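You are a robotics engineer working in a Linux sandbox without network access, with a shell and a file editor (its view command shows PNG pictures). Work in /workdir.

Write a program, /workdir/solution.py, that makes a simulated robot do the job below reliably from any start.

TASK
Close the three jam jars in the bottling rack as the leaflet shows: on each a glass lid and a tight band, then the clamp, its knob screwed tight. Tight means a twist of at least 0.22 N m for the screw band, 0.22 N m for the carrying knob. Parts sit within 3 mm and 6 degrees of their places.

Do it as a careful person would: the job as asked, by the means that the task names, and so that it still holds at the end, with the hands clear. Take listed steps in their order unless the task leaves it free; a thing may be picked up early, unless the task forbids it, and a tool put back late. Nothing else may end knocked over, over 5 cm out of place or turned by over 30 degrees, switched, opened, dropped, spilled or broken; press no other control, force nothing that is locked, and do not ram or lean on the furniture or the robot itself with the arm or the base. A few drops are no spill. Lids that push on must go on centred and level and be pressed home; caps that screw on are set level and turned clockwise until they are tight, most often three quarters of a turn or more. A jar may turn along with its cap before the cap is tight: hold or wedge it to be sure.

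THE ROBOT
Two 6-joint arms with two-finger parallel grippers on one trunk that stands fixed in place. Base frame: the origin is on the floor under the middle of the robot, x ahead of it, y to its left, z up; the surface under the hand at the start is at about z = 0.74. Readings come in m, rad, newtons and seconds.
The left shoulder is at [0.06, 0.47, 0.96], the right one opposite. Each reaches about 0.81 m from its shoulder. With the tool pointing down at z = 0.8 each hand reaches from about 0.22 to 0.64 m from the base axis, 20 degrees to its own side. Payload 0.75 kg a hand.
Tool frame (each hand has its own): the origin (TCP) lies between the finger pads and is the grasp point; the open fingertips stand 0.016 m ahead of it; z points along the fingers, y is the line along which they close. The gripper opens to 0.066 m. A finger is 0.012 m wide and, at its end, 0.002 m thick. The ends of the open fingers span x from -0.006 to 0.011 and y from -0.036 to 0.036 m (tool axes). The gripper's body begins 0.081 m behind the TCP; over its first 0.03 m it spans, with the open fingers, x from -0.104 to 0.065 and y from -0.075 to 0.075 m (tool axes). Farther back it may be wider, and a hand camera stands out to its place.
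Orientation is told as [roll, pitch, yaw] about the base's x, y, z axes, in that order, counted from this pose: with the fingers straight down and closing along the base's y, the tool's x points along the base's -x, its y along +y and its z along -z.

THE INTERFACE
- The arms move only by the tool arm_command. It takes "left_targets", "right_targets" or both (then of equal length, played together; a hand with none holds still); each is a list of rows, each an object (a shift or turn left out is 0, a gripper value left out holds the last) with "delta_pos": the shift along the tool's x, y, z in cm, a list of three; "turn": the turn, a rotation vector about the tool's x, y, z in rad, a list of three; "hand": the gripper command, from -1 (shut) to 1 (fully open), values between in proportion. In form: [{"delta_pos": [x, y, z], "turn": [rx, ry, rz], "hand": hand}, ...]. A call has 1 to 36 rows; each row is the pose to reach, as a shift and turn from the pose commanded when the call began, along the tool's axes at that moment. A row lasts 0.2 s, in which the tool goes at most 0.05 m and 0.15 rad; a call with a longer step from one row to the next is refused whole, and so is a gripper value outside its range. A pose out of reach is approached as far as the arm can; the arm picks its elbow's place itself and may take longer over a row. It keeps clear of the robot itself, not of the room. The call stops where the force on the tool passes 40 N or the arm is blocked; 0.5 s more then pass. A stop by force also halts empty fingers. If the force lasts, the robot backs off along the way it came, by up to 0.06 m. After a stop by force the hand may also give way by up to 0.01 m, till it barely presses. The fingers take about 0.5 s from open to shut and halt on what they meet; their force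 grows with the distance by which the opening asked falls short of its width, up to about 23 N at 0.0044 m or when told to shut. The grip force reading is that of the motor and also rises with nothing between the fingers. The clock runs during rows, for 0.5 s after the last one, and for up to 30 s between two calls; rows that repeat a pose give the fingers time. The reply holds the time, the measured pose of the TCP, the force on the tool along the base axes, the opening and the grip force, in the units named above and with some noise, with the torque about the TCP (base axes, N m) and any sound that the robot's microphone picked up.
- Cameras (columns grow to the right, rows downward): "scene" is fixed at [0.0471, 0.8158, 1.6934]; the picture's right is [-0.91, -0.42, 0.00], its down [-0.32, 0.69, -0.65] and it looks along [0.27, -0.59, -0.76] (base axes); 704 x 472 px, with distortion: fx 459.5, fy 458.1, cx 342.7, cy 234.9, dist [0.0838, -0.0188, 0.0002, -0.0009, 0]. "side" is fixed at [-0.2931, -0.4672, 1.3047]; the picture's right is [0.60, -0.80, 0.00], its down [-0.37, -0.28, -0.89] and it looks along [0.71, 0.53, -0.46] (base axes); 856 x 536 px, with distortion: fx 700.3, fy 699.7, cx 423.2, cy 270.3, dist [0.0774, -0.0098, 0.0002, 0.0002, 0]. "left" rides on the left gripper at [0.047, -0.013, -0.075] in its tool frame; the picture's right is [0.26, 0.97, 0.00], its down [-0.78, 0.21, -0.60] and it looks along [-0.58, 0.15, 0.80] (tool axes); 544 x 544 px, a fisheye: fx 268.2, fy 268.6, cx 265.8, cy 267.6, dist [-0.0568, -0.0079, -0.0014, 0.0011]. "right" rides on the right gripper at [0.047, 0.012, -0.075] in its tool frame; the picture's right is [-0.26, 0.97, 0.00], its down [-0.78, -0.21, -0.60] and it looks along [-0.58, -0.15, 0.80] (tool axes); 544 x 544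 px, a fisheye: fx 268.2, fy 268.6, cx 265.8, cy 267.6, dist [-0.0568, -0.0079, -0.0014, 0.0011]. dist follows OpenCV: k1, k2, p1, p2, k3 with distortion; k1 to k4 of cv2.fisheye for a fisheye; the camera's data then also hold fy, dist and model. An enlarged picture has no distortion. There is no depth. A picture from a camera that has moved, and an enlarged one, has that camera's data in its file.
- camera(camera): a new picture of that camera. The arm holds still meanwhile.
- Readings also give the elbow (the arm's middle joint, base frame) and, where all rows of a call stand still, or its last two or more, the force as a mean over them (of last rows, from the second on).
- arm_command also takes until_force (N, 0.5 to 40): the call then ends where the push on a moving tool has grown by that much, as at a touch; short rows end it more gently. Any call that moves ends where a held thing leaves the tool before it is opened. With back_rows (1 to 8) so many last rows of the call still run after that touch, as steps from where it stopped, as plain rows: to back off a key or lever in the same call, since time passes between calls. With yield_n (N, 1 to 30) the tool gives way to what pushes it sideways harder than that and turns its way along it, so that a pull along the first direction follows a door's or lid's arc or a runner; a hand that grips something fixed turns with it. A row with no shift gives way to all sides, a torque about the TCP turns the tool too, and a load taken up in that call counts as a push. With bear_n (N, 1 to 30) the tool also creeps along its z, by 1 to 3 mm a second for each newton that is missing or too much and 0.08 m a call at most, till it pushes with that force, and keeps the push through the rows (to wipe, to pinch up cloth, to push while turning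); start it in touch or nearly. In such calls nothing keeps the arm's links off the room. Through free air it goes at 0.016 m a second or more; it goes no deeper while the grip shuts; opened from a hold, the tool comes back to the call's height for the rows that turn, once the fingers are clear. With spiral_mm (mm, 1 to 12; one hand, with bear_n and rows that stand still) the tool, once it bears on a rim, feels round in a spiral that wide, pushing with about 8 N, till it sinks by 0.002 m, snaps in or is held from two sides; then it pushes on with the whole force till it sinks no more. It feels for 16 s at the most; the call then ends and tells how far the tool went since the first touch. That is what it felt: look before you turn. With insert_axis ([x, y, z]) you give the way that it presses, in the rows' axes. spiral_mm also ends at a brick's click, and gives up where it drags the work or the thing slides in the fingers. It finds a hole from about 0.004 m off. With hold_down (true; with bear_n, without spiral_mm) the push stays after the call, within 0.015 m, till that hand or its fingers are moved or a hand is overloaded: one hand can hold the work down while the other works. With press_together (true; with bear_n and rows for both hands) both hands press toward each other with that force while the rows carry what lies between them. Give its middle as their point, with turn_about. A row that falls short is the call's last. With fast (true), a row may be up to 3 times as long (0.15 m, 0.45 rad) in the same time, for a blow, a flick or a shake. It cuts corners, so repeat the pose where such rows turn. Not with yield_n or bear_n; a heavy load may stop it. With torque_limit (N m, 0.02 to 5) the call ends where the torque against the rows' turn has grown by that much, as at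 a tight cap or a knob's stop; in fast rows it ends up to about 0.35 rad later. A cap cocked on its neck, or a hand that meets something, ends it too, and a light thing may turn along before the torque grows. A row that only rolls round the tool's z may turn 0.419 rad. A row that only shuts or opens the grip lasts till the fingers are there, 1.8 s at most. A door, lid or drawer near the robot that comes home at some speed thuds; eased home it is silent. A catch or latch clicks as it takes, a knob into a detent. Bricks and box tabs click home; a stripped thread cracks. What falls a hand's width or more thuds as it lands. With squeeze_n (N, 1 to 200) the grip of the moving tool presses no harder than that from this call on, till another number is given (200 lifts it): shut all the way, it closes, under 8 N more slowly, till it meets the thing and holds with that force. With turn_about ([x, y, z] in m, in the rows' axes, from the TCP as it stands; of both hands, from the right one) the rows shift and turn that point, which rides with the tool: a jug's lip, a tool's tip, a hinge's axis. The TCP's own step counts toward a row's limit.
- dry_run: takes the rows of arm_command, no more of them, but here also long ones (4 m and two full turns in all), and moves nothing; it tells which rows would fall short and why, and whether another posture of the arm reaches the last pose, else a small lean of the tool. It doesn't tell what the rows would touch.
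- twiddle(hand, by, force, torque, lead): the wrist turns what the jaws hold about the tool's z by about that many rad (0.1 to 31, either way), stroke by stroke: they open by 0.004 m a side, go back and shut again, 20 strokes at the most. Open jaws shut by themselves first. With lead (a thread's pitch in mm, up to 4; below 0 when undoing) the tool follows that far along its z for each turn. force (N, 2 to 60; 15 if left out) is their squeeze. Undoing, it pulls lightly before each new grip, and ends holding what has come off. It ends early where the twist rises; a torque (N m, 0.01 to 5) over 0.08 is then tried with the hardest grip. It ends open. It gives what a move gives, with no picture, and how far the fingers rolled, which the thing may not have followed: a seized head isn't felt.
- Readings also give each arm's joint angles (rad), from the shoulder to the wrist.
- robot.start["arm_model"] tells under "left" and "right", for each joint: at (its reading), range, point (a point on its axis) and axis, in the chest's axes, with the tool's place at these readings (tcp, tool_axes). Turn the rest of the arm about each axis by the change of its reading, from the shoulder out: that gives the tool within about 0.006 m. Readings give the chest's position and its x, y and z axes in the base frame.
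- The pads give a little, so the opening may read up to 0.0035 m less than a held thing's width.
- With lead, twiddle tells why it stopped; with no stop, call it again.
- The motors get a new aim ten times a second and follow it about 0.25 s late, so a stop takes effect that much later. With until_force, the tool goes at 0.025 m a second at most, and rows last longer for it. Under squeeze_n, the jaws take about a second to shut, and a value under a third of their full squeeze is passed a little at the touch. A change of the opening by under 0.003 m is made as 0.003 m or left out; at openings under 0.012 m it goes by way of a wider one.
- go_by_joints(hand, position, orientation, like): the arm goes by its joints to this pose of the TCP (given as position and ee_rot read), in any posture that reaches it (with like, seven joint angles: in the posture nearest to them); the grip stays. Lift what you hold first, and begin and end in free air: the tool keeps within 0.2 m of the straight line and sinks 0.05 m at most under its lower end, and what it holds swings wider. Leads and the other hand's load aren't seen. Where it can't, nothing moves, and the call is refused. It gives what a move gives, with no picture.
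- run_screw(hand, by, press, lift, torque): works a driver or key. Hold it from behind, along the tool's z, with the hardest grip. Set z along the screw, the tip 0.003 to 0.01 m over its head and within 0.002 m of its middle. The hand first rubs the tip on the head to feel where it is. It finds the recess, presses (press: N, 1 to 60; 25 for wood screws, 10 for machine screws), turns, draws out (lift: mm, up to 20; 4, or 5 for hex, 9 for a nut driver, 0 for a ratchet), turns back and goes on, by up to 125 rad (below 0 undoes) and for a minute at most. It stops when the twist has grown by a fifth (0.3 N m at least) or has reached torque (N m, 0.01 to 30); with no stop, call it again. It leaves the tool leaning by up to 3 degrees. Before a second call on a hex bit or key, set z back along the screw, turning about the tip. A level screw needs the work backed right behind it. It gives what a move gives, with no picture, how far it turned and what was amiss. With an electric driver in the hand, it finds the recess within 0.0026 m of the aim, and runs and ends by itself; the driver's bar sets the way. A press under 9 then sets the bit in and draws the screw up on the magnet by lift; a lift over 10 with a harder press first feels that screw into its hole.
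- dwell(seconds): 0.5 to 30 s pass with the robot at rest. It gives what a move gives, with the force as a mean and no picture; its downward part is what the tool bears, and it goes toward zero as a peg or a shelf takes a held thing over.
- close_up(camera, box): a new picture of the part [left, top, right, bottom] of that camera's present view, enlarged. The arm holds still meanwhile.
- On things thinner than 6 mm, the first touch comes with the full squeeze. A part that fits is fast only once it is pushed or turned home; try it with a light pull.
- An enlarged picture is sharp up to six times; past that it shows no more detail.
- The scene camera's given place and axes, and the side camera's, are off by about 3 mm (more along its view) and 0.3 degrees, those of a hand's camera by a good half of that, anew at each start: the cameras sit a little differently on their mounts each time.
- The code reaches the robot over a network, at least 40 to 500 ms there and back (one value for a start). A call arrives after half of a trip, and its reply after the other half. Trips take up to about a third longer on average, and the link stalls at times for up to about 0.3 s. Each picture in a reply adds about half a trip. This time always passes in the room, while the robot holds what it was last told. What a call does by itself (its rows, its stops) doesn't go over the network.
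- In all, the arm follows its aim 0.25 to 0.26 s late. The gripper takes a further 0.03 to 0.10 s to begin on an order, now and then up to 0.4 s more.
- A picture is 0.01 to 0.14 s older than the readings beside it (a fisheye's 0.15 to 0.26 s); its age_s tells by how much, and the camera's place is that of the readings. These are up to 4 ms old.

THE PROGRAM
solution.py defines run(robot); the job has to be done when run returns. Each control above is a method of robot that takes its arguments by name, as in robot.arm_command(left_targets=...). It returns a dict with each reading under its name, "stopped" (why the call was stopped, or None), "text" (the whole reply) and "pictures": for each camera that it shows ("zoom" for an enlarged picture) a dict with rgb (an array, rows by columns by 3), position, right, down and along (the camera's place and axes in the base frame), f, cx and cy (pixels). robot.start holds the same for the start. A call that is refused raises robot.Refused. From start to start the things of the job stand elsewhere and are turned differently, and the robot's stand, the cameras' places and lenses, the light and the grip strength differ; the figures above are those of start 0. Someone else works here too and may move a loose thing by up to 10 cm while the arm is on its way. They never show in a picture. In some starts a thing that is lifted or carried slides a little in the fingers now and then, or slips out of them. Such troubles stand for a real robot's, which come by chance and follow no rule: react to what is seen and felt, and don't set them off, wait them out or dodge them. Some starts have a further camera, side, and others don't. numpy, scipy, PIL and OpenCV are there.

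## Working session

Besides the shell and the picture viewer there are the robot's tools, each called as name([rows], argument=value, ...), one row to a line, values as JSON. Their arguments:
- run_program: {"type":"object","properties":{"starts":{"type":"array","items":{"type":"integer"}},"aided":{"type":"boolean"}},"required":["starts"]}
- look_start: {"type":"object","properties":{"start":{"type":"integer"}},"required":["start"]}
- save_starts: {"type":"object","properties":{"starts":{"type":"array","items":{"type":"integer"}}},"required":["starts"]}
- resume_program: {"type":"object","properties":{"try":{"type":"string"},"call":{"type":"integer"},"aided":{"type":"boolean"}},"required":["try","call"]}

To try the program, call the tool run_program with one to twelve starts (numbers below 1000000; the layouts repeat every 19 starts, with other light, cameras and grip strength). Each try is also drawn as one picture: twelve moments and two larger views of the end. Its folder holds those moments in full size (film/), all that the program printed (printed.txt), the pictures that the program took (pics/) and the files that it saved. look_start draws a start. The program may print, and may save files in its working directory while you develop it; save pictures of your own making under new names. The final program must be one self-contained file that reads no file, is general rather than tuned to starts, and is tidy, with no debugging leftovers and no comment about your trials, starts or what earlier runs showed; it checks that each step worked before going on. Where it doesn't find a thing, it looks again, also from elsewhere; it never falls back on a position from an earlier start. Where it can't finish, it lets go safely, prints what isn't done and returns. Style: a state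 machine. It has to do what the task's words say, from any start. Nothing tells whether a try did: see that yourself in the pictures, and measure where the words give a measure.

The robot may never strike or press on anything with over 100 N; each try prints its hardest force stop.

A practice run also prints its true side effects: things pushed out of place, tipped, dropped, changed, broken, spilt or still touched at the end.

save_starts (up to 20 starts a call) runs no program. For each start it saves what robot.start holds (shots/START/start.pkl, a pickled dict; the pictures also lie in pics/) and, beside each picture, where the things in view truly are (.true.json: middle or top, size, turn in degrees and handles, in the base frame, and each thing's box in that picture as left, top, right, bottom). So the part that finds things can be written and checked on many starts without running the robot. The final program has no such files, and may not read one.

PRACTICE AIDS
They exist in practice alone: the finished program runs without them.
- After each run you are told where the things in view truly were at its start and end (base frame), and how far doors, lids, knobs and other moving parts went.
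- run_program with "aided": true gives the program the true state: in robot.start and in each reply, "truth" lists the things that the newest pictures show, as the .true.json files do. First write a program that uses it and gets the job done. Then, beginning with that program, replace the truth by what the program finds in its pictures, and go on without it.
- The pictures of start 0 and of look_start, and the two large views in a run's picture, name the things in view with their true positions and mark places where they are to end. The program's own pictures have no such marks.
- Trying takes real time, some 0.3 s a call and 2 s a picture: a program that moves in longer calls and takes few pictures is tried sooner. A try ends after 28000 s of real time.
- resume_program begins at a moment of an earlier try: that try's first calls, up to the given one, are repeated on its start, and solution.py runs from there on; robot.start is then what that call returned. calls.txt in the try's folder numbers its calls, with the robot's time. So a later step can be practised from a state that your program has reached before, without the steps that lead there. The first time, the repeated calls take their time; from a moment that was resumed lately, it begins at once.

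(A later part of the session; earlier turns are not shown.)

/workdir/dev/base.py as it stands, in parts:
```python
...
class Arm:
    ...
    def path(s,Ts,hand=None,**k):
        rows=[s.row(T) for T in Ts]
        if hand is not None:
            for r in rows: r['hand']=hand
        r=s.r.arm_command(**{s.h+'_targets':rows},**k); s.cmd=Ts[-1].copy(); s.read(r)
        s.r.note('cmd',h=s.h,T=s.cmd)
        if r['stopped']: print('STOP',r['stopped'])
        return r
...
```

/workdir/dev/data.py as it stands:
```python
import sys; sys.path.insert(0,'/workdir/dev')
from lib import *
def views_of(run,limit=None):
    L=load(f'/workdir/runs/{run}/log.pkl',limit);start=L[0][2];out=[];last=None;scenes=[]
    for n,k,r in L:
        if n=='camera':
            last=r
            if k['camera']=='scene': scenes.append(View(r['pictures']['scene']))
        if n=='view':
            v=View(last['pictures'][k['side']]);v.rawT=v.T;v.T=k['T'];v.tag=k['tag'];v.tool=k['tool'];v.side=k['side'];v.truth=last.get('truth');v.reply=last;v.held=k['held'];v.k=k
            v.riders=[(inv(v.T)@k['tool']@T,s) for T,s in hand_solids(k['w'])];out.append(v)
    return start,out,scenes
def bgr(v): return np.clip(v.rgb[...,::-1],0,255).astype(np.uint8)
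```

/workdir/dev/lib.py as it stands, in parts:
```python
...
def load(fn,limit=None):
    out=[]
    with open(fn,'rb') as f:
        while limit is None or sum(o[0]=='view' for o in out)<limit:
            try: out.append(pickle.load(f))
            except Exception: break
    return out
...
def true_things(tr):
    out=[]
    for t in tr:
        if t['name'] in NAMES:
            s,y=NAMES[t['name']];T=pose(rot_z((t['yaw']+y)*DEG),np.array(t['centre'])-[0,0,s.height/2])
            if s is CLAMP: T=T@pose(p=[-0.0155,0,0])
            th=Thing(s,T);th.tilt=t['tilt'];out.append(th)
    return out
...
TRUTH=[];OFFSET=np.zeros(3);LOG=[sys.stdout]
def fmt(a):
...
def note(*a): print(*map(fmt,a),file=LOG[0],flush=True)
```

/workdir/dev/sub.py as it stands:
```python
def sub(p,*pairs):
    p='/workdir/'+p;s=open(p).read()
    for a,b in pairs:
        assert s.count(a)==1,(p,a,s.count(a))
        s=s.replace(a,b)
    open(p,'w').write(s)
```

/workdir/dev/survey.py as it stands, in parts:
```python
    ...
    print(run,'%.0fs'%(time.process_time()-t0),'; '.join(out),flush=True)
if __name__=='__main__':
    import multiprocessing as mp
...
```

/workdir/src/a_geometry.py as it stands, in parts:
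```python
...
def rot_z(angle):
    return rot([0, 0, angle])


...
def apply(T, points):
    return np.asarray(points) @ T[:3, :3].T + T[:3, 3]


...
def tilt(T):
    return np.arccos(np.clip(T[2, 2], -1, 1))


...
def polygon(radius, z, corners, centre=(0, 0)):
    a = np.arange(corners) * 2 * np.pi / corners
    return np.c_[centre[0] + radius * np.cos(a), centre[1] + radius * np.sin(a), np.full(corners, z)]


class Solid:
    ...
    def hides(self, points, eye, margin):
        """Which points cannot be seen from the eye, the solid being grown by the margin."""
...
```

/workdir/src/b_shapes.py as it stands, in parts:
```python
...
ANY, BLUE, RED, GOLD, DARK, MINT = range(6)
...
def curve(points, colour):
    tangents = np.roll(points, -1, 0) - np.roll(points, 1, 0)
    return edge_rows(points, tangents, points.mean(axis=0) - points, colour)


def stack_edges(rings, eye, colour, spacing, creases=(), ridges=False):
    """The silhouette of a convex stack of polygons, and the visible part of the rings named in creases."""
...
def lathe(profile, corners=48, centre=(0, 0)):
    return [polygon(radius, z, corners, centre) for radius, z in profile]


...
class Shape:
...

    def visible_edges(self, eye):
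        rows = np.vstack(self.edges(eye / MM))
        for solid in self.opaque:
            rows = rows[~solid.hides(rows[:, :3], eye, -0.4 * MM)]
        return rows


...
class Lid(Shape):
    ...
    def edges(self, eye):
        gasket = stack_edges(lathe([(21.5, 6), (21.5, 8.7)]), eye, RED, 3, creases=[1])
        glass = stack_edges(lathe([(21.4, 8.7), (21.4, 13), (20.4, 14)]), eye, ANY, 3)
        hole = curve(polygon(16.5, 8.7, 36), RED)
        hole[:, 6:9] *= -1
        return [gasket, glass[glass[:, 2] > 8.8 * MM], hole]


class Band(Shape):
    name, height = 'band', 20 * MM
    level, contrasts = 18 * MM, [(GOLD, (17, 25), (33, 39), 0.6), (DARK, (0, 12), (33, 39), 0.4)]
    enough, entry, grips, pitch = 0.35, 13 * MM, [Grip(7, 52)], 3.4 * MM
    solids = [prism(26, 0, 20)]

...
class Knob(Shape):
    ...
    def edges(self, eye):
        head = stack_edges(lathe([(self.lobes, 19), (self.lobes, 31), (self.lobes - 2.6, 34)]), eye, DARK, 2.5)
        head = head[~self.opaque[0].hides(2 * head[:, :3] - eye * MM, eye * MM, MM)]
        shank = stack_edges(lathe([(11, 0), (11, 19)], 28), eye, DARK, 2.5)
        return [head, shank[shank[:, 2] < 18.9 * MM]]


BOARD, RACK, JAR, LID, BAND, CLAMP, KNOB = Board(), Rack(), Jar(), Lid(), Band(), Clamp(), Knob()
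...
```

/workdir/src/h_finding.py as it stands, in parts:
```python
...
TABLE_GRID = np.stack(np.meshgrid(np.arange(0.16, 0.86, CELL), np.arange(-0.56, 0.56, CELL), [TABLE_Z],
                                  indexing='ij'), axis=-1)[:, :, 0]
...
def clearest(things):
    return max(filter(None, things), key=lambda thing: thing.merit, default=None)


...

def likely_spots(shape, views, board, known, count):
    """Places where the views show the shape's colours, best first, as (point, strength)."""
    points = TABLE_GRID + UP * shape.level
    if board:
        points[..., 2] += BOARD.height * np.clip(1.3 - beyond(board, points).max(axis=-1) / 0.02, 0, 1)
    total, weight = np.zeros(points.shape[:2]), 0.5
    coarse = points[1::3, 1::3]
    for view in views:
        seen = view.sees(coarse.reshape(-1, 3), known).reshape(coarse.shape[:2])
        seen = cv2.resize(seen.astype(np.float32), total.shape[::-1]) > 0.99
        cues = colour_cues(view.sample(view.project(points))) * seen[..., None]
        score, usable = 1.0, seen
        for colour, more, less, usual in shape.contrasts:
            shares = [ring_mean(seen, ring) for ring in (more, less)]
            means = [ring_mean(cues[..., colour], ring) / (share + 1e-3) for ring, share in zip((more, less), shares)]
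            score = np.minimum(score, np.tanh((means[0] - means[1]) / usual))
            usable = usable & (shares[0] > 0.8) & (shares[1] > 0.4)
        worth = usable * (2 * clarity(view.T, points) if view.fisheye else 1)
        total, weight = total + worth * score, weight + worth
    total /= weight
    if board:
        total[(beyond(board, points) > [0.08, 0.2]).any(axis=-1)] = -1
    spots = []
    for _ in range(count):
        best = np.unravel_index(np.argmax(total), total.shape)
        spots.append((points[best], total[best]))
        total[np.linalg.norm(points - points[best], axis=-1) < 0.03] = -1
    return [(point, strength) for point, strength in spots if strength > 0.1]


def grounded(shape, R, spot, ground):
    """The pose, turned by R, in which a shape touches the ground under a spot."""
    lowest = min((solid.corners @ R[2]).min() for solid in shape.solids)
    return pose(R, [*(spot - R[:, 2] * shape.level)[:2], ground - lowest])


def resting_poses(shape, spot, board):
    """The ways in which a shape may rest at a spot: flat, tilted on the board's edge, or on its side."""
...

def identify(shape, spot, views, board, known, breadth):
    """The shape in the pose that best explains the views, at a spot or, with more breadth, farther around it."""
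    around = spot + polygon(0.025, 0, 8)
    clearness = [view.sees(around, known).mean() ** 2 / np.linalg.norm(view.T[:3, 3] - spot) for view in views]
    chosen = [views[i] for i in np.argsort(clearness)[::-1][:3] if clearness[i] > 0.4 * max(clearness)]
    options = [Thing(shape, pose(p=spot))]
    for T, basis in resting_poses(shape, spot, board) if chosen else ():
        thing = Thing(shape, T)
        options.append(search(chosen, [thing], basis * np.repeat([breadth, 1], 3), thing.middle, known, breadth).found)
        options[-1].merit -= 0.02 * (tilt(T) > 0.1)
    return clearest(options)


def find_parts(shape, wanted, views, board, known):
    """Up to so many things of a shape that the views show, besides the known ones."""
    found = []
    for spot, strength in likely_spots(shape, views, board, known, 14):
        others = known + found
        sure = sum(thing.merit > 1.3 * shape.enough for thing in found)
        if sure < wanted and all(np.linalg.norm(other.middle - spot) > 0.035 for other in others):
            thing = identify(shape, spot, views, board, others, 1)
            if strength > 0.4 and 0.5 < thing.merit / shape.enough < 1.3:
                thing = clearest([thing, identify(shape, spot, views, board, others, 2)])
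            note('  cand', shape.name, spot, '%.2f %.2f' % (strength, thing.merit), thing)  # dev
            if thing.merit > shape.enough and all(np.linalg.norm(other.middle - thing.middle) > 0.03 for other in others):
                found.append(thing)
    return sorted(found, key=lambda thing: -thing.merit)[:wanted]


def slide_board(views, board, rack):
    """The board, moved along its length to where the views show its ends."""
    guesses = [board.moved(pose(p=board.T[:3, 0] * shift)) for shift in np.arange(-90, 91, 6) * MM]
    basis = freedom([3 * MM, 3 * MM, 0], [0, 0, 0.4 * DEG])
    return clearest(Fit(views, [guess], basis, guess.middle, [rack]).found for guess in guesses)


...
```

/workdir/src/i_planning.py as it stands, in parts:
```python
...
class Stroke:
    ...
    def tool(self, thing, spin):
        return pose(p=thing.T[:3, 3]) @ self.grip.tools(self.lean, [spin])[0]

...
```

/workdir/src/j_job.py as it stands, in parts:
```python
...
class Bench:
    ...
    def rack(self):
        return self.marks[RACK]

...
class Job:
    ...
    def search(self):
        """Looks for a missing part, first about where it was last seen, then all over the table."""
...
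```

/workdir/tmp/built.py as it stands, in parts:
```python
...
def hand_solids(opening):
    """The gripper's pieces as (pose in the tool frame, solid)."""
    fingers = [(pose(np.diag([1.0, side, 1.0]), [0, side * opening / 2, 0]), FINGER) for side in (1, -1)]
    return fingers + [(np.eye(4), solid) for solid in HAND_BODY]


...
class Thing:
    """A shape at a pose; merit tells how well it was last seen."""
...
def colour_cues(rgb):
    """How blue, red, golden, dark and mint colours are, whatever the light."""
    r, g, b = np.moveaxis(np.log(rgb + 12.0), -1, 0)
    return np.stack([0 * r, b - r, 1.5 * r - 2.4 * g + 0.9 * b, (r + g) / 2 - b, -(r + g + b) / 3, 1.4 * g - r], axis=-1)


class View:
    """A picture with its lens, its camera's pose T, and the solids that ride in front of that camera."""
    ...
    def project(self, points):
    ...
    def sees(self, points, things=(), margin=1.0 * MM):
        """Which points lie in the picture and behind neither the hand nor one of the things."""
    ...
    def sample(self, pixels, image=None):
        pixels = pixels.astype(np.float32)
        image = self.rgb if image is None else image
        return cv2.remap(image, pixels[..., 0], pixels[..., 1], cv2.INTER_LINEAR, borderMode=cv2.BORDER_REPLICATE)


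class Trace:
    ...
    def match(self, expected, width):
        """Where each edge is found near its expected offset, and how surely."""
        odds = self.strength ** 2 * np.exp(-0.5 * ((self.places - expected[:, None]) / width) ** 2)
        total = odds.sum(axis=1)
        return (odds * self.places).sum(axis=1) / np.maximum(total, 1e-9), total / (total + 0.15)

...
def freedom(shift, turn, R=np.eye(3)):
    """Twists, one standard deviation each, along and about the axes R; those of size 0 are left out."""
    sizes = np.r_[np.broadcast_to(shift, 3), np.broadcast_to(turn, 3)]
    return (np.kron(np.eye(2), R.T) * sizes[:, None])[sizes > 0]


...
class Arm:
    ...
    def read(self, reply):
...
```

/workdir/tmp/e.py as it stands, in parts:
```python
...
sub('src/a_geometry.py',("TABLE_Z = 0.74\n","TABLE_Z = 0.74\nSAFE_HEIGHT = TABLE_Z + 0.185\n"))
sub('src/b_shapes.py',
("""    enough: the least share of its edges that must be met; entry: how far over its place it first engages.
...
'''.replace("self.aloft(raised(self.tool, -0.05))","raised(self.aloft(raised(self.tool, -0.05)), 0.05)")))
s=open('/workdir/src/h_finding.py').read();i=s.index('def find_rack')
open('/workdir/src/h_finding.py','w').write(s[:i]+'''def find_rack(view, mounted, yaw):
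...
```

```bash
cd /workdir; cat > dev/mkfallen.py <<'E'
"""collects the views of each search after a drop into tmp/fallen/"""
import sys,re,os; sys.path.insert(0,'/workdir/dev')
from data import *
os.makedirs('/workdir/tmp/fallen',exist_ok=True)
for run in sys.argv[1:]:
    start,views,_=views_of(run);lines=open(f'/workdir/runs/{run}/notes.txt').read().split('\n')
    for i,l in enumerate(lines):
        if l.startswith('DROP'):
            name=l.split()[1];at=np.array(list(map(float,re.search(r'from \((.*?)\)',l)[1].split())))*MM
            js=[j for j in range(i,len(lines)) if lines[j].startswith(('SEARCH','DROP')) and j>i]
            if not js or lines[js[0]].startswith('DROP'): continue
            tags=[]
            for m in lines[js[0]+1:]:
                if re.match('[A-Z]+ t=',m): break
                if m.startswith(' look #'): tags.append(int(m.split()[1][1:]))
            vs=[v for v in views if v.tag in tags]
            for v in vs: v.rgb=v.rgb.astype(np.float16);v.reply=None
            pickle.dump((name,at,[v.__dict__|{'riders':None} for v in vs]),open(f'/workdir/tmp/fallen/{run[:3]}_{run[9:]}_{tags[0]}_{name}.pkl','wb'))
E
python3 dev/mkfallen.py $(cd runs; ls -d 020*); ls tmp/fallen
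cat > dev/fallen.py <<'E'
"""offline test of the search for fallen parts"""
import sys; sys.path.insert(0,'/workdir/dev')
from data import *
import lib
SH={s.name:s for s in (JAR,LID,BAND,CLAMP,KNOB)}
def case(f):
    name,at,ds=pickle.load(open(f,'rb'));views=[]
    for d in ds:
        v=View.__new__(View);v.__dict__=d;v.rgb=v.rgb.astype(np.float32);v.riders=[(inv(v.T)@v.tool@T,s) for T,s in hand_solids(v.k['w'])];views.append(v)
    k=views[min(2,len(views)-1)].k;rack=Thing(RACK,k['rack']);board=Thing(BOARD,k['board'])
    known=[rack]+[Thing(SH[n],rack.T@T) for n,T in k['mounted']]+[Thing(SH[n],T) for n,T in k['others']]
    tr={}
    for v in views:
        for t in true_things(v.truth): tr[(t.shape.name,*(t.middle*50).round())]=t
    tr=list(tr.values());lib.TRUTH[:]=tr;lib.OFFSET[:]=rack.middle-[t for t in tr if t.shape is RACK][0].middle
    free=[t for t in tr if t.shape is SH[name] and all(np.linalg.norm(t.middle+lib.OFFSET-o.middle)>.01 for o in known if o.shape is t.shape)]
    return SH[name],at,views,board,known,sorted(free,key=lambda t:np.linalg.norm(t.middle-at))
if __name__=='__main__':
    ims=[]
    for f in sorted(glob.glob('/workdir/tmp/fallen/*.pkl')):
        shape,at,views,board,known,free=case(f)
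        print(f[20:],len(views),[(fmt(t.middle),t.tilt) for t in free],'%.0f from rack'%(np.linalg.norm((free[0].middle-known[0].middle)[:2])*1e3) if free else '')
        if free and (free[0].tilt not in(0,90) or np.linalg.norm((free[0].middle-known[0].middle)[:2])<.11):
            row=[]
            for v in views[:3]:
                p=free[0].middle+lib.OFFSET;c=v.project(p);h=.06*268/np.linalg.norm(p-v.T[:3,3]);S=100/h
                row.append(cv2.warpAffine(bgr(v),np.array([[S,0,100-c[0]*S],[0,S,100-c[1]*S]]),(200,200),flags=cv2.INTER_CUBIC))
            im=np.hstack(row);cv2.putText(im,f[24:-4]+' t%d'%free[0].tilt,(3,14),0,.5,(0,255,255),1);ims.append(im)
    ims+=[ims[0]*0]*(len(ims)%2)
    cv2.imwrite('/workdir/tmp/fallen.png',np.vstack([np.hstack(ims[i:i+2]) for i in range(0,len(ims),2)]))
E
python3 dev/fallen.py
```

```text
020_381_137_jar.pkl
020_381_204_jar.pkl
020_381_308_lid.pkl
020_381_450_band.pkl
020_381_675_band.pkl
020_381_80_jar.pkl
020_383_142_jar.pkl
020_383_258_lid.pkl
020_383_312_lid.pkl
020_383_432_band.pkl
020_383_506_band.pkl
020_383_63_jar.pkl
020_383_735_clamp.pkl
020_383_762_clamp.pkl
020_383_849_knob.pkl
020_383_875_knob.pkl
020_384_167_jar.pkl
020_384_282_jar.pkl
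020_384_358_lid.pkl
020_384_501_lid.pkl
020_384_76_jar.pkl
020_390_169_jar.pkl
020_390_303_jar.pkl
020_390_403_lid.pkl
020_390_572_lid.pkl
020_390_67_jar.pkl
020_390_708_band.pkl
020_390_794_band.pkl
020_397_118_jar.pkl
020_397_144_jar.pkl
020_397_283_lid.pkl
020_397_454_lid.pkl
020_398_100_jar.pkl
020_398_161_jar.pkl
020_398_361_lid.pkl
020_398_502_lid.pkl
020_381_137_jar.pkl 3 [('(469 220 789)', 0)] 220 from rack
020_381_204_jar.pkl 13 [('(461 -68 806)', 59)] 77 from rack
020_381_308_lid.pkl 13 [('(460 54 840)', 16)] 63 from rack
020_381_450_band.pkl 13 [('(445 -144 762)', 0)] 153 from rack
020_381_675_band.pkl 3 [('(332 -166 750)', 0), ('(445 -144 762)', 0)] 233 from rack
020_381_80_jar.pkl 3 [('(590 103 777)', 90)] 140 from rack
020_383_142_jar.pkl 3 [('(617 202 789)', 0)] 163 from rack
020_383_258_lid.pkl 3 [('(434 404 759)', 0)] 312 from rack
020_383_312_lid.pkl 3 [('(463 365 759)', 0)] 269 from rack
020_383_432_band.pkl 3 [('(528 -34 762)', 0)] 136 from rack
020_383_506_band.pkl 13 [('(520 -84 778)', 88)] 185 from rack
020_383_63_jar.pkl 3 [('(618 403 789)', 0)] 329 from rack
020_383_735_clamp.pkl 3 [('(309 -0.4 748)', 0)] 208 from rack
020_383_762_clamp.pkl 3 [('(308 -0.4 748)', 0)] 209 from rack
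020_383_849_knob.pkl 3 [('(305 -1.0 757)', 0)] 212 from rack
020_383_875_knob.pkl 3 [('(332 93 757)', 180)] 161 from rack
020_384_167_jar.pkl 3 [('(525 239 789)', 0)] 239 from rack
020_384_282_jar.pkl 3 [('(466 24 809)', 90)] 45 from rack
020_384_358_lid.pkl 13 [('(415 142 759)', 0)] 167 from rack
020_384_501_lid.pkl 3 [('(378 -32 756)', 151), ('(415 142 759)', 0)] 130 from rack
020_384_76_jar.pkl 3 [('(589 92 780)', 102)] 125 from rack
020_390_169_jar.pkl 3 [('(349 89 765)', 90)] 199 from rack
020_390_303_jar.pkl 3 [('(294 1.0 765)', 90)] 204 from rack
020_390_403_lid.pkl 13 [('(528 -1.0 769)', 0)] 61 from rack
020_390_572_lid.pkl 10 [('(528 -1.0 769)', 0)] 61 from rack
020_390_67_jar.pkl 3 [('(303 34 765)', 90)] 206 from rack
020_390_708_band.pkl 13 [('(517 -125 782)', 26)] 80 from rack
020_390_794_band.pkl 2 [('(517 -125 782)', 26)] 79 from rack
020_397_118_jar.pkl 3 [('(626 174 777)', 90)] 149 from rack
020_397_144_jar.pkl 3 [('(742 271 765)', 90)] 299 from rack
020_397_283_lid.pkl 13 [('(490 241 759)', 0)] 138 from rack
020_397_454_lid.pkl 3 [('(446 200 767)', 38), ('(492 243 759)', 0)] 110 from rack
020_398_100_jar.pkl 3 [('(308 0.0 777)', 0)] 193 from rack
020_398_161_jar.pkl 13 [('(363 478 25)', 90)] 543 from rack
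020_398_361_lid.pkl 13 [('(359 96 747)', 0)] 199 from rack
020_398_502_lid.pkl 3 [('(474 113 759)', 180), ('(331 152 747)', 180), ('(317 7.0 747)', 0)] 163 from rackTraceback (most recent call last):
  File "/workdir/dev/fallen.py", line 30, in <module>
    cv2.imwrite('/workdir/tmp/fallen.png',np.vstack([np.hstack(ims[i:i+2]) for i in range(0,len(ims),2)]))
                                          ~~~~~~~~~^^^^^^^^^^^^^^^^^^^^^^^^^^^^^^^^^^^^^^^^^^^^^^^^^^^^^^
    return _nx.concatenate(arrs, 0, dtype=dtype, casting=casting)
           ~~~~~~~~~~~~~~~^^^^^^^^^^^^^^^^^^^^^^^^^^^^^^^^^^^^^^^
ValueError: all the input array dimensions except for the concatenation axis must match exactly, but along dimension 1, the array at index 0 has size 1200 and the array at index 5 has size 1000
```

View /workdir/tmp/fallen.png

```text
The path /workdir/tmp/fallen.png does not exist. Please provide a valid path.
```

```bash
cd /workdir; sed -i 's/for v in views\[:3\]:/for v in (views*2)[:3]:/' dev/fallen.py; python3 dev/fallen.py >/dev/null
```

```text
(no output)
```

View /workdir/tmp/fallen.png

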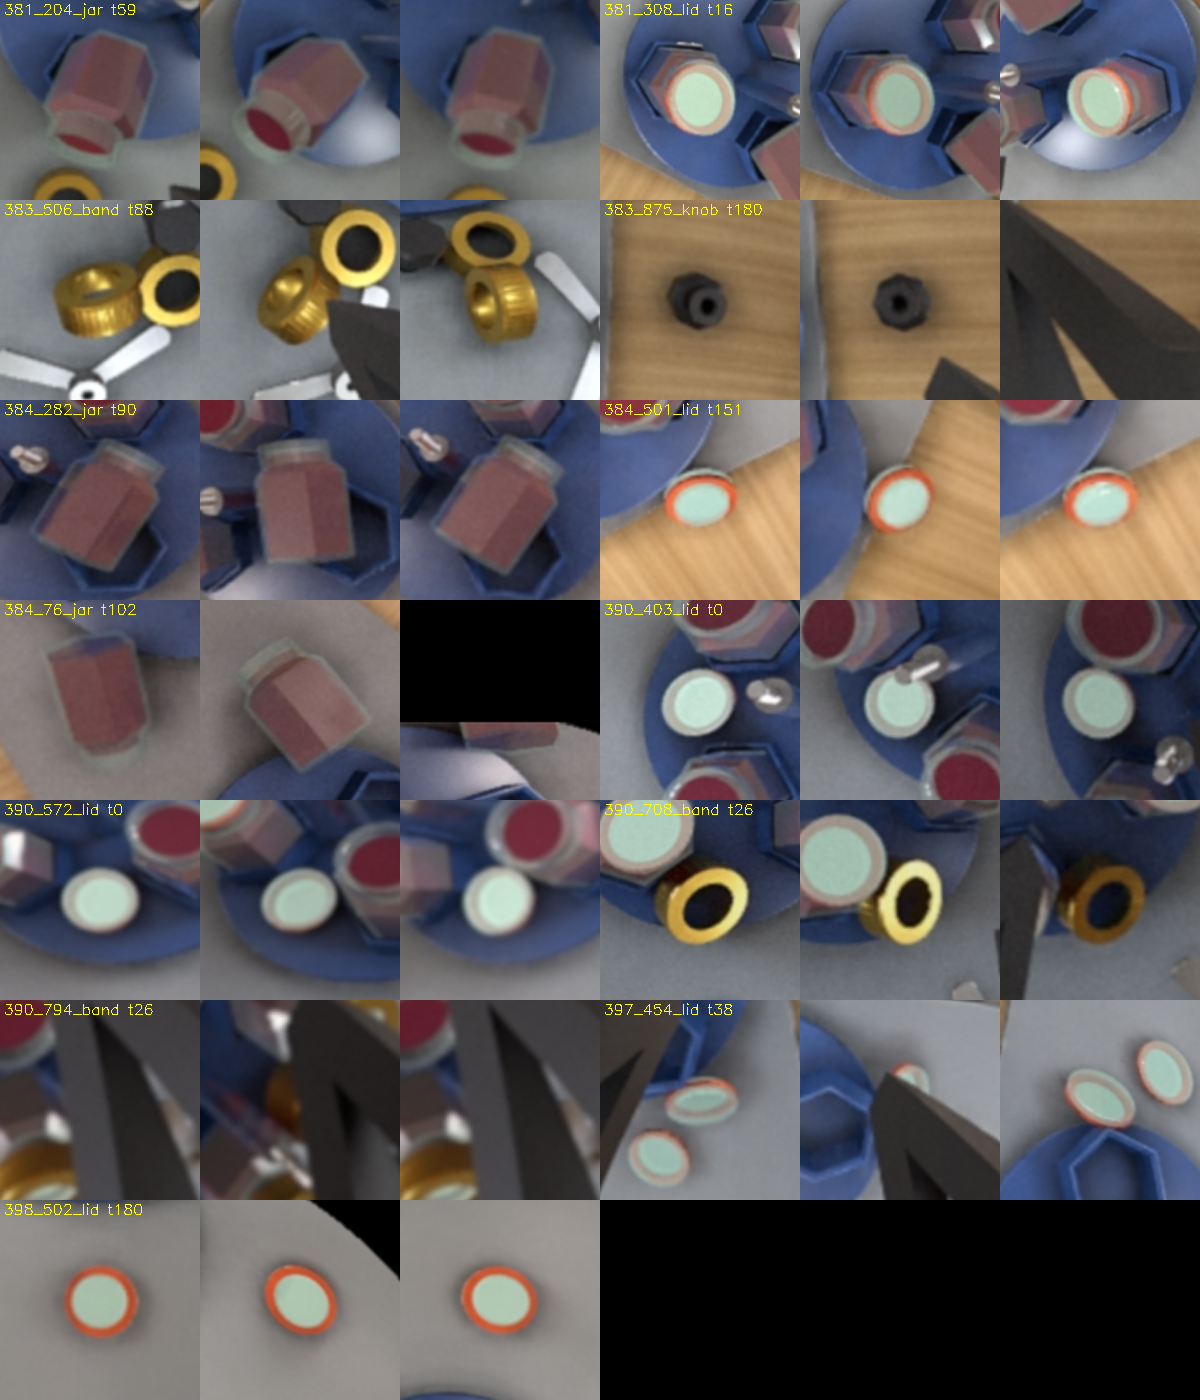

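```bash
cd /workdir; cat > dev/gasket.py <<'E'
import sys; sys.path.insert(0,'/workdir/dev')
from data import *
import collections
for run in sys.argv[1:]:
    S=collections.defaultdict(list)
    L=load(f'/workdir/runs/{run}/log.pkl');ms={k['n']:k for n,k,r in L[::-1] if n=='measure' and k['shape']=='lid'};del L
    start,views,_=views_of(run)
    for v in views:
        if v.tag in ms and v.truth:
            T=ms[v.tag]['T'];tr=[t for t in true_things(v.truth) if t.shape is LID and np.linalg.norm(t.middle-T[:3,3])<.02]
            ring=apply(T,polygon(19,8,24)*MM);ok=v.sees(ring)
            if tr and ok.sum()>8:
                c=colour_cues(v.sample(v.project(np.array([ring,apply(T,polygon(8,8,24)*MM)]))))[:,ok,RED]
                S[tr[0].tilt>90].append(np.median(c[0])-np.median(c[1]))
    print(run,{k:(len(a),np.percentile(a,[0,10,50,90,100]).round(2).tolist()) for k,a in S.items()});del views
E
timeout 570 python3 dev/gasket.py $(cd runs; ls -d 020* 019* 017*)
```

```text
017_start21 {False: (23, [0.31, 0.31, 0.34, 0.39, 0.41])}
017_start26 {False: (21, [0.08, 0.29, 0.34, 0.37, 0.41])}
017_start32 {False: (25, [0.3, 0.32, 0.35, 0.43, 0.45])}
017_start43 {False: (26, [0.15, 0.28, 0.35, 0.45, 0.5])}
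019_start381 {False: (29, [-0.04, 0.28, 0.34, 0.41, 0.45])}
019_start385 {False: (23, [0.13, 0.25, 0.33, 0.39, 0.42])}
019_start387 {False: (22, [0.17, 0.19, 0.24, 0.3, 0.35])}
019_start391 {False: (22, [0.31, 0.32, 0.34, 0.41, 0.42])}
019_start392 {False: (23, [-0.04, 0.25, 0.34, 0.41, 0.45])}
019_start393 {False: (23, [0.33, 0.34, 0.39, 0.43, 0.46])}
019_start394 {False: (21, [0.29, 0.3, 0.35, 0.44, 0.44])}
019_start396 {False: (23, [-0.03, 0.32, 0.36, 0.42, 0.46])}
019_start397 {False: (21, [0.32, 0.33, 0.38, 0.43, 0.47])}
019_start398 {False: (23, [0.04, 0.06, 0.33, 0.35, 0.41])}
020_start381 {False: (18, [0.26, 0.28, 0.32, 0.39, 0.42])}
020_start383 {False: (28, [0.28, 0.34, 0.37, 0.43, 0.45])}
020_start384 {False: (21, [0.21, 0.23, 0.32, 0.37, 0.39]), True: (112, [0.9, 1.0, 1.04, 1.09, 1.14])}
020_start390 {False: (34, [0.05, 0.18, 0.25, 0.32, 0.4])}
020_start397 {False: (17, [0.34, 0.35, 0.37, 0.41, 0.44])}
020_start398 {False: (13, [0.04, 0.24, 0.3, 0.37, 0.41]), True: (118, [0.63, 1.05, 1.1, 1.12, 1.19])}
```

```bash
cd /workdir; cp -r src backup/src_020; cat > t.py <<'E'
import sys; sys.path.insert(0,'/workdir/dev')
from sub import sub
sub('src/h_finding.py',
('''def likely_spots(shape, views, board, known, count):
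    """Places where the views show the shape's colours, best first, as (point, strength)."""
    points = TABLE_GRID + UP * shape.level
''','''def likely_spots(shape, views, board, known, count, lift=None):
    """Places where the views show the shape's colours, best first, as (point, strength).

    With a lift it may lie so high over the ground and anyhow, so that only its main colour is asked for.
    """
    points = TABLE_GRID + UP * (shape.level + (lift or 0))
'''),
("in shape.contrasts:","in shape.contrasts if lift is None else shape.contrasts[:1]:"))
E
python3 t.py; cat > t.py <<'E'
import sys; sys.path.insert(0,'/workdir/dev')
from fallen import *
for f in sorted(glob.glob('/workdir/tmp/fallen/*.pkl')):
    shape,at,views,board,known,free=case(f);t=time.time()
    spots=sorted([s for lift in np.arange(0,100,12)*MM for s in likely_spots(shape,views[:3],board,known,3,lift)],key=lambda s:-s[1])
    e=[min((p-t.middle-lib.OFFSET for t in free),key=np.linalg.norm) for p,s in spots]
    i=[j for j,x in enumerate(e) if np.linalg.norm(x)<.016]
    print(f[24:-4],free[0].tilt,'first good',i[:1],*[fmt(x)+'%.2f'%s[1] for x,s in zip(e[:3],spots)],'%.1f'%(time.time()-t))
E
python3 t.py
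```

```text
Still running in the background as job /tmp/bash_jobs.1000/b1cf57f4d32d (pid 7298).
```

```bash
cat /tmp/bash_jobs.1000/b1cf57f4d32d/stdout; top -bn1 | head -12
```

```text
top - 13:41:13 up  9:41,  0 users,  load average: 1.25, 1.28, 1.28
Tasks: 82 total, 2 running, 80 sleep, 0 d-sleep, 0 stopped, 0 zombie
%Cpu(s): 41.1 us,  3.6 sy,  0.0 ni, 17.9 id,  5.4 wa,  0.0 hi,  1.8 si, 30.4 st 
MiB Mem :   3984.7 total,   3009.7 free,    540.9 used,    674.2 buff/cache     
MiB Swap:      0.0 total,      0.0 free,      0.0 used.   3443.9 avail Mem 

  PID USER      PR  NI    VIRT    RES    SHR S  %CPU  %MEM     TIME+ COMMAND
 7304 agent     20   0  692484 259616  49444 R  74.4   6.4  11:09.46 python3.13
   43 root      39  19       0      0      0 S   4.7   0.0   0:59.30 khugepaged
  434 root      20   0   35352  19616   5560 S   4.7   0.5   5:25.38 python3.13
    1 root      10 -10   63804  12588   9216 S   0.0   0.3   2:19.86 process_a+
    2 root      20   0       0      0      0 S   0.0   0.0   0:00.03 kthreadd
```

```bash
cat /tmp/bash_jobs.1000/b1cf57f4d32d/stdout
```

```text
381_137_jar 0 first good [0] (4.3 -3.1 -3.0)0.80 (2.3 -1.1 9.0)0.78 (-1.7 0.9 21)0.76 19.2
381_204_jar 59 first good [5] (-3.9 107 40)0.72 (-7.9 99 52)0.67 (-9.9 93 64)0.63 18.6
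381_308_lid 16 first good [0] (-2.8 3.4 5.0)0.82 (-87 219 -58)0.78 (-4.8 7.4 17.0)0.77 11.5
381_450_band 0 first good [0] (0.5 1.2 8.0)0.82 (-1.5 1.2 20)0.80 (-3.5 1.2 32)0.75 17.7
381_675_band 0 first good [0] (-2.2 0.2 8.0)0.79 (-6.2 2.2 20)0.75 (-10.2 2.2 32)0.66 17.9
381_80_jar 90 first good [5] (-48 133 57)0.57 (-50 125 69)0.55 (-54 117 81)0.50 20.0
383_142_jar 0 first good [1] (14.6 6.1 -3.0)0.67 (6.6 4.1 9.0)0.67 (0.6 0.1 21)0.66 19.1
383_258_lid 0 first good [2] (-82 -31 2.0)0.84 (7.6 -3.1 26)0.83 (7.6 -1.1 14.0)0.83 16.9
383_312_lid 0 first good [1] (-113 5.7 2.0)0.81 (2.9 -0.3 2.0)0.78 (-111 3.7 14.0)0.75 16.2
383_432_band 0 first good [0] (-2.0 2.6 8.0)0.79 (-4.0 8.6 20)0.78 (-8.0 14.6 32)0.75 17.0
383_506_band 88 first good [0] (5.0 1.3 -8.0)0.75 (-5.0 3.3 4.0)0.70 (-9.0 -0.7 16.0)0.67 15.8
383_63_jar 0 first good [0] (4.5 5.9 -3.0)0.88 (2.5 1.9 9.0)0.87 (-1.5 -2.1 21)0.86 15.2
383_735_clamp 0 first good [0] (-0.2 0.3 8.0)0.86 (-0.2 0.3 20)0.75 (72 -216 67)0.53 12.9
383_762_clamp 0 first good [0] (-1.4 2.0 8.0)0.84 (0.6 4.0 20)0.77 (203 -102 32)0.52 13.1
383_849_knob 0 first good [0] (-2.7 4.5 9.0)0.59 (-0.7 4.5 21)0.58 (-0.7 6.5 33)0.55 17.4
383_875_knob 180 first good [0] (0.4 0.9 9.0)0.66 (2.4 -1.1 21)0.61 (2.4 -1.1 33)0.54 17.5
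384_167_jar 0 first good [0] (4.4 10.2 -3.0)0.85 (2.4 4.2 9.0)0.83 (-1.6 0.2 21)0.81 15.0
384_282_jar 90 first good [5] (-8.9 -64 37)0.71 (-12.9 -60 49)0.66 (-12.9 -52 61)0.61 17.5
384_358_lid 0 first good [10] (-56 32 38)0.85 (-60 34 26)0.85 (-60 34 14.0)0.84 12.7
384_501_lid 151 first good [3] (3.1 -6.7 29)0.89 (7.1 -10.7 41)0.89 (1.1 -4.7 17.0)0.89 11.5
384_76_jar 102 first good [6] (-89 78 54)0.76 (-87 78 66)0.73 (-85 78 78)0.71 19.5
390_169_jar 90 first good [3] (184 -143 81)0.43 (172 -145 93)0.41 (156 -145 105)0.39 15.9
390_303_jar 90 first good [] (162 -87 81)0.62 (158 -79 93)0.58 (154 -73 105)0.54 20.6
390_403_lid 0 first good [2] (-8.6 -5.1 16.0)0.82 (-8.6 -9.1 28)0.81 (-6.6 -1.1 4.0)0.81 17.0
390_572_lid 0 first good [3] (-10.5 10.6 16.0)0.80 (-12.5 14.6 28)0.80 (-16.5 18.6 40)0.80 16.5
390_67_jar 90 first good [] (224 69 69)0.43 (212 75 81)0.42 (200 81 93)0.40 19.0
390_708_band 26 first good [0] (0.8 -1.3 0.0)0.79 (2.8 -1.3 -12.0)0.79 (-1.2 0.7 12.0)0.78 21.0
390_794_band 26 first good [] (10.7 123 -12.0)0.47 (10.7 133 0.0)0.46 (-43 159 60)0.42 13.0
397_118_jar 90 first good [0] (-11.8 -0.7 9.0)0.47 (-22 -4.7 21)0.45 (-86 -73 69)0.44 20.1
397_144_jar 90 first good [20] (-180 -161 81)0.62 (-180 -155 93)0.58 (-178 -151 105)0.53 19.3
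397_283_lid 0 first good [1] (31 28 14.0)0.81 (-2.6 3.6 14.0)0.80 (-2.6 1.6 2.0)0.79 12.7
397_454_lid 38 first good [1] (-10.8 -9.0 14.0)0.74 (-4.8 -3.0 2.0)0.73 (-16.8 -15.0 26)0.73 14.1
398_100_jar 0 first good [10] (321 122 33)0.40 (315 114 45)0.40 (331 130 57)0.40 23.5
398_161_jar 90 first good [] (177 -503 821)0.49 (169 -489 833)0.47 (159 -477 845)0.45 22.3
398_361_lid 0 first good [4] (-1.4 -4.6 50)0.88 (-1.4 -2.6 38)0.88 (-1.4 -2.6 26)0.87 13.2
398_502_lid 180 first good [0] (0.1 -0.0 2.0)0.92 (-1.9 -0.0 14.0)0.91 (-5.9 -2.0 26)0.91 13.2
```

```bash
cd /workdir; cat > t.py <<'E'
import sys; sys.path.insert(0,'/workdir/dev')
from sub import sub
sub('src/h_finding.py',
('''def identify(shape, spot, views, board, known, breadth):
    """The shape in the pose that best explains the views, at a spot or, with more breadth, farther around it."""
''','''def fallen_poses(shape, spot):
    """All the attitudes in which a shape may have come down on or against something at a spot."""
    for angle, spin in itertools.product(np.arange(0, 181, 30) * DEG, np.arange(0, shape.period or 0.1, 30 * DEG)):
        for turn in polygon(angle, 0, max(1, round(12 * np.sin(angle)))):
            T = grounded(shape, rot(turn) @ rot_z(spin), spot, spot[2] - shape.level)
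            yield T, freedom(5 * MM, [9 * DEG, 9 * DEG, 10 * DEG * bool(shape.period)], T[:3, :3])


def identify(shape, spot, poses, views, known, breadth=1):
    """The shape in the pose that best explains the views, at a spot or, with more breadth, farther around it."""
'''),
('''    for T, basis in resting_poses(shape, spot, board) if chosen else ():
        thing = Thing(shape, T)
        options.append(search(chosen, [thing], basis * np.repeat([breadth, 1], 3), thing.middle, known, breadth).found)
        options[-1].merit -= 0.02 * (tilt(T) > 0.1)
''','''    for T, basis in poses if chosen else ():
        thing = Thing(shape, T)
        thing = search(chosen, [thing], basis * np.repeat([breadth, 1], 3), thing.middle, known, breadth).found
        thing.merit -= 0.02 * (tilt(T) > 0.1) + 0.15 * np.mean([shape.belies(view, thing.T) for view in chosen])
        options.append(thing)
'''),
('''            thing = identify(shape, spot, views, board, others, 1)
''','''            poses = list(resting_poses(shape, spot, board))
            thing = identify(shape, spot, poses, views, others)
'''),
("identify(shape, spot, views, board, others, 2)","identify(shape, spot, poses, views, others, 2)"),
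('''def slide_board(''','''def find_fallen(shape, views, board, rack, known, heights):
    """A thing of a shape besides the known ones, lying anyhow on the ground or at one of some heights in the rack."""
    best = Thing(shape, None, 0)
    for lift in (0, *heights):
        spots = [spot for spot, _ in likely_spots(shape, views, board, known, 8, lift)
                 if all(np.linalg.norm((other.middle - spot)[:2]) > 0.03 for other in known if other.shape is shape)
                 and (not lift or np.linalg.norm((rack.middle - spot)[:2]) < 0.11)]
        for spot in spots[:2]:
            if best.merit < 1.4 * shape.enough:
                poses = [*resting_poses(shape, spot, board)] * (not lift) + [*fallen_poses(shape, spot)]
                thing = identify(shape, spot, poses, views, known)
                note('  cand', shape.name, spot, thing.merit / shape.enough, thing)  # dev
                best = clearest([best, thing])
    return best if best.merit > 1.1 * shape.enough else None


def slide_board('''))
sub('src/b_shapes.py',
('''    def visible_edges(self, eye):''','''    def belies(self, view, T):
        """Whether its colours in a view speak against a pose that its edges allow."""
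        return False

    def visible_edges(self, eye):'''),
('''        return [gasket, glass[glass[:, 2] > 8.8 * MM], hole]
''','''        return [gasket, glass[glass[:, 2] > 8.8 * MM], hole]

    def belies(self, view, T):
        """The gasket is bright from below, and pale through the glass."""
        rings = apply(T, np.array(lathe([(19, 8), (8, 8)])) * MM)
        gasket, glass = np.median(colour_cues(view.sample(view.project(rings)))[..., RED], axis=1)
        return (gasket - glass > 0.7) == (apply(inv(T), view.T[:3, 3])[2] > 0)
'''),
('''        shank = stack_edges(lathe([(11, 0), (11, 19)], 28), eye, DARK, 2.5)
        return [head, shank[shank[:, 2] < 18.9 * MM]]
''','''        shank = stack_edges(lathe([(11, 0), (11, 19)], 28), eye, DARK, 2.5, creases=[0])
        return [head, shank[shank[:, 2] < 18.9 * MM], curve(polygon(4.2, 0, 12), DARK)]
'''))
E
python3 t.py; cat > dev/fallen2.py <<'E'
import os; os.environ['OMP_NUM_THREADS']=os.environ['OPENBLAS_NUM_THREADS']='1'
import sys; sys.path.insert(0,'/workdir/dev')
from fallen import *
cv2.setNumThreads(1)
H={JAR:10,LID:78,BAND:80,CLAMP:95,KNOB:119}
for pat in sys.argv[1:]:
  for f in sorted(glob.glob(f'/workdir/tmp/fallen/*{pat}*.pkl')):
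    shape,at,views,board,known,free=case(f);t=time.time()
    th=find_fallen(shape,views[:3],board,known[0],known,np.array(sorted({10,32,H[shape]}))*MM)
    note(f[24:-4],th and th.merit/shape.enough,th,'%.0fs'%(time.time()-t))
E
(timeout 560 python3 dev/fallen2.py 381_204 381_308 383_506 383_875 384_282 383_849 > tmp/f1.txt &  timeout 560 python3 dev/fallen2.py 384_501 384_76 390_403 390_708 397_454 398_502 383_735 > tmp/f2.txt; wait); cat tmp/f1.txt tmp/f2.txt
```

```text
  cand jar (460 -58 786) 1.41 jar(460 -67 804) t62 <err(-0.3 0.3 -2.1) t59>
381_204_jar 1.41 jar(460 -67 804) t62 <err(-0.3 0.3 -2.1) t59> 53s
  cand lid (398 288 761) 0.52 lid(387 297 776) t100 <err(34 0.1 29) t0>
  cand lid (350 334 749) 1.58 lid(351 336 762) t126 <err(-3.3 39 14.8) t0>
381_308_lid 1.58 lid(351 336 762) t126 <err(-3.3 39 14.8) t0> 22s
  cand band (522 -84 770) 1.56 band(516 -86 775) t87 <err(-0.6 -0.7 -2.8) t88>
383_506_band 1.56 band(516 -86 775) t87 <err(-0.6 -0.7 -2.8) t88> 21s
  cand knob (330 92 766) 2.28 knob(330 93 742) t3 <err(0.2 1.7 -15.3) t180>
383_875_knob 2.28 knob(330 93 742) t3 <err(0.2 1.7 -15.3) t180> 26s
  cand jar (478 30 786) 1.13 jar(483 23 777) t90 <err(8.5 -1.3 -32) t90>
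  cand jar (482 0.0 786) 0.64 jar(478 13.8 792) t152 <err(3.5 -10.4 -16.7) t90>
  cand jar (478 34 796) 1.31 jar(475 24 807) t89 <err(-0.1 0.0 -2.4) t90>
  cand jar (482 4.0 796) 0.86 jar(476 25 804) t97 <err(1.0 0.6 -4.8) t90>
  cand jar (474 36 818) 1.52 jar(475 25 809) t91 <err(-0.1 0.7 -0.4) t90>
384_282_jar 1.52 jar(475 25 809) t91 <err(-0.1 0.7 -0.4) t90> 187s
  cand knob (300 2.0 766) 2.47 knob(301 -2.0 755) t2 <err(-1.6 0.6 -2.2) t0>
383_849_knob 2.47 knob(301 -2.0 755) t2 <err(-1.6 0.6 -2.2) t0> 36s
  cand lid (386 -32 760) 2.60 lid(385 -32 762) t159 <err(-1.8 -0.7 5.5) t151>
384_501_lid 2.60 lid(385 -32 762) t159 <err(-1.8 -0.7 5.5) t151> 20s
  cand jar (588 86 786) 1.68 jar(598 93 777) t99 <err(0.8 -0.3 -3.3) t102>
384_76_jar 1.68 jar(598 93 777) t99 <err(0.8 -0.3 -3.3) t102> 41s
  cand lid (398 -314 761) 0.64 lid(383 -311 775) t97 <err(-142 -311 5.8) t0>
  cand lid (394 -216 761) 0.37 lid(403 -224 776) t80 <err(-121 -223 6.8) t0>
  cand lid (518 -2.0 771) 2.18 lid(524 -0.2 768) t5 <err(-0.7 0.7 -0.7) t0>
390_403_lid 2.18 lid(524 -0.2 768) t5 <err(-0.7 0.7 -0.7) t0> 35s
  cand band (516 -126 770) 1.80 band(514 -124 782) t28 <err(0.6 0.5 -0.3) t26>
390_708_band 1.80 band(514 -124 782) t28 <err(0.6 0.5 -0.3) t26> 20s
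  cand lid (488 244 761) 1.98 lid(491 246 758) t7 <err(-1.8 -1.1 -1.1) t0>
397_454_lid 1.98 lid(491 246 758) t7 <err(-1.8 -1.1 -1.1) t0> 14s
  cand lid (474 114 761) 3.84 lid(473 114 761) t176 <err(-0.4 0.4 2.1) t180>
398_502_lid 3.84 lid(473 114 761) t176 <err(-0.4 0.4 2.1) t180> 20s
  cand clamp (306 -2.0 756) 1.85 clamp(305 -1.0 747) t0 <err(-1.5 1.2 -0.9) t0 y-0.2>
383_735_clamp 1.85 clamp(305 -1.0 747) t0 <err(-1.5 1.2 -0.9) t0 y-0.2> 99s
```

```bash
cd /workdir; cat > t.py <<'E'
import sys; sys.path.insert(0,'/workdir/dev')
from sub import sub
sub('src/h_finding.py',
("yield T, freedom(5 * MM, [9 * DEG, 9 * DEG, 10 * DEG * bool(shape.period)], T[:3, :3])","yield T, np.vstack([freedom([5 * MM, 5 * MM, 2.5 * MM], 0), freedom(0, turns, T[:3, :3])])"),
('''against something at a spot."""
''','''against something at a spot."""
    turns = np.array([9, 9, 10 * bool(shape.period)]) * DEG
'''),
("best.merit < 1.4","best.merit < 1.7"))
E
python3 t.py; (timeout 560 python3 dev/fallen2.py 381_308 383_506 383_875 383_849 384_501 > tmp/f1.txt &  timeout 560 python3 dev/fallen2.py  390_572 390_708 381_204  > tmp/f2.txt; wait); cat tmp/f1.txt tmp/f2.txt
```

```text
  cand lid (398 288 761) 0.57 lid(387 293 773) t101 <err(33 -3.9 26) t0>
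  cand lid (350 334 749) 1.58 lid(350 336 762) t126 <err(-3.6 39 15.1) t0>
  cand lid (406 26 771) 0.26 lid(410 24 769) t3 <err(-49 -30 -71) t16>
  cand lid (498 -80 793) 0.49 lid(485 -74 803) t71 <err(26 -128 -37) t16>
  cand lid (422 -78 793) 0.56 lid(428 -85 806) t101 <err(-30 -140 -34) t16>
  cand lid (456 56 839) 2.21 lid(459 55 839) t15 <err(0.2 0.7 -0.6) t16>
381_308_lid 2.21 lid(459 55 839) t15 <err(0.2 0.7 -0.6) t16> 70s
  cand band (522 -84 770) 1.55 band(516 -86 776) t88 <err(-0.7 -0.7 -2.5) t88>
  cand band (372 52 768) 0.99 band(370 54 775) t88 <err(-155 89 13.0) t0>
  cand band (450 30 850) 0.89 band(446 18.7 860) t65 <err(-108 -79 18.4) t0>
  cand band (520 58 850) 0.78 band(533 71 862) t55 <err(-21 -27 19.7) t0>
383_506_band 1.55 band(516 -86 776) t88 <err(-0.7 -0.7 -2.5) t88> 36s
  cand knob (330 92 766) 1.87 knob(331 92 745) t9 <err(1.3 1.0 -11.5) t180>
383_875_knob 1.87 knob(331 92 745) t9 <err(1.3 1.0 -11.5) t180> 25s
  cand knob (300 2.0 766) 2.43 knob(301 -1.8 755) t1 <err(-1.7 0.7 -2.1) t0>
383_849_knob 2.43 knob(301 -1.8 755) t1 <err(-1.7 0.7 -2.1) t0> 36s
  cand lid (386 -32 760) 2.57 lid(385 -31 759) t162 <err(-2.4 0.2 2.8) t151>
384_501_lid 2.57 lid(385 -31 759) t162 <err(-2.4 0.2 2.8) t151> 20s
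  cand lid (756 196 749) 0.40 lid(761 196 762) t78 <err(236 197 -6.8) t0>
  cand lid (392 244 761) 0.15 lid(400 248 773) t96 <err(-125 248 4.5) t0>
  cand lid (520 6.0 771) 1.71 lid(524 0.4 769) t3 <err(-0.8 1.1 0.5) t0>
390_572_lid 1.71 lid(524 0.4 769) t3 <err(-0.8 1.1 0.5) t0> 38s
  cand band (516 -126 770) 1.71 band(514 -124 781) t27 <err(0.8 0.5 -0.9) t26>
390_708_band 1.71 band(514 -124 781) t27 <err(0.8 0.5 -0.9) t26> 20s
  cand jar (460 -58 786) 1.04 jar(459 -67 804) t68 <err(-0.7 0.1 -2.2) t59>
  cand jar (462 -88 786) 0.51 jar(462 -76 796) t154 <err(1.9 -9.6 -10.2) t59>
  cand jar (460 -56 796) 1.24 jar(459 -67 804) t67 <err(-0.9 0.1 -1.5) t59>
  cand jar (460 -86 796) 0.60 jar(458 -74 806) t156 <err(-1.9 -7.3 -0.3) t59>
  cand jar (454 -76 818) 1.06 jar(459 -67 806) t69 <err(-1.3 0.0 -0.3) t59>
  cand jar (458 -46 818) 0.81 jar(460 -53 819) t162 <err(0.4 14.2 13.3) t59>
381_204_jar 1.24 jar(459 -67 804) t67 <err(-0.9 0.1 -1.5) t59> 255s
```

```bash
cd /workdir; cat > t.py <<'E'
import sys; sys.path.insert(0,'/workdir/dev')
from sub import sub
sub('src/h_finding.py',("5 * MM, 2.5 * MM], 0)","5 * MM, 3.5 * MM], 0)"))
sub('src/b_shapes.py',
('''        shank = stack_edges(lathe([(11, 0), (11, 19)], 28), eye, DARK, 2.5, creases=[0])
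        return [head, shank[shank[:, 2] < 18.9 * MM], curve(polygon(4.2, 0, 12), DARK)]
''','''        shank = stack_edges(lathe([(11, 0), (11, 19)], 28), eye, DARK, 2.5)
        return [rows[~behind.hides(2 * rows[:, :3] - eye * MM, eye * MM, MM)]
                for rows, behind in zip((head, shank), self.opaque)]
'''),
('''        head = head[~self.opaque[0].hides(2 * head[:, :3] - eye * MM, eye * MM, MM)]
''',''))
E
python3 t.py; cat > t.py <<'E'
import sys; sys.path.insert(0,'/workdir/dev')
from fallen import *
for f in sorted(glob.glob(f'/workdir/tmp/fallen/*knob*.pkl')):
    shape,at,views,board,known,free=case(f)
    spot=likely_spots(shape,views[:3],board,known,1,0)[0][0]
    P=list(fallen_poses(shape,spot))
    for name,ps in (('up',P[:2]),('down',P[-2:]),('rest',P[2:-2])):
        th=identify(shape,spot,ps,views[:3],known);note(f[24:],name,th.merit/shape.enough,th)
E
python3 t.py
```

```text
383_849_knob.pkl up 2.46 knob(301 -2.5 755) t5 <err(-1.7 0.1 -2.3) t0>
383_849_knob.pkl down 2.10 knob(301 -1.0 768) t172 <err(-1.5 1.5 11.3) t0>
383_849_knob.pkl rest 1.93 knob(301 -4.9 755) t20 <err(-1.7 -2.4 -1.7) t0>
383_875_knob.pkl up 2.14 knob(331 92 744) t7 <err(1.0 1.2 -13.1) t180>
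383_875_knob.pkl down 2.50 knob(329 92 756) t179 <err(-0.4 1.4 -1.4) t180>
383_875_knob.pkl rest 1.99 knob(328 93 757) t167 <err(-1.8 1.8 0.5) t180>
```

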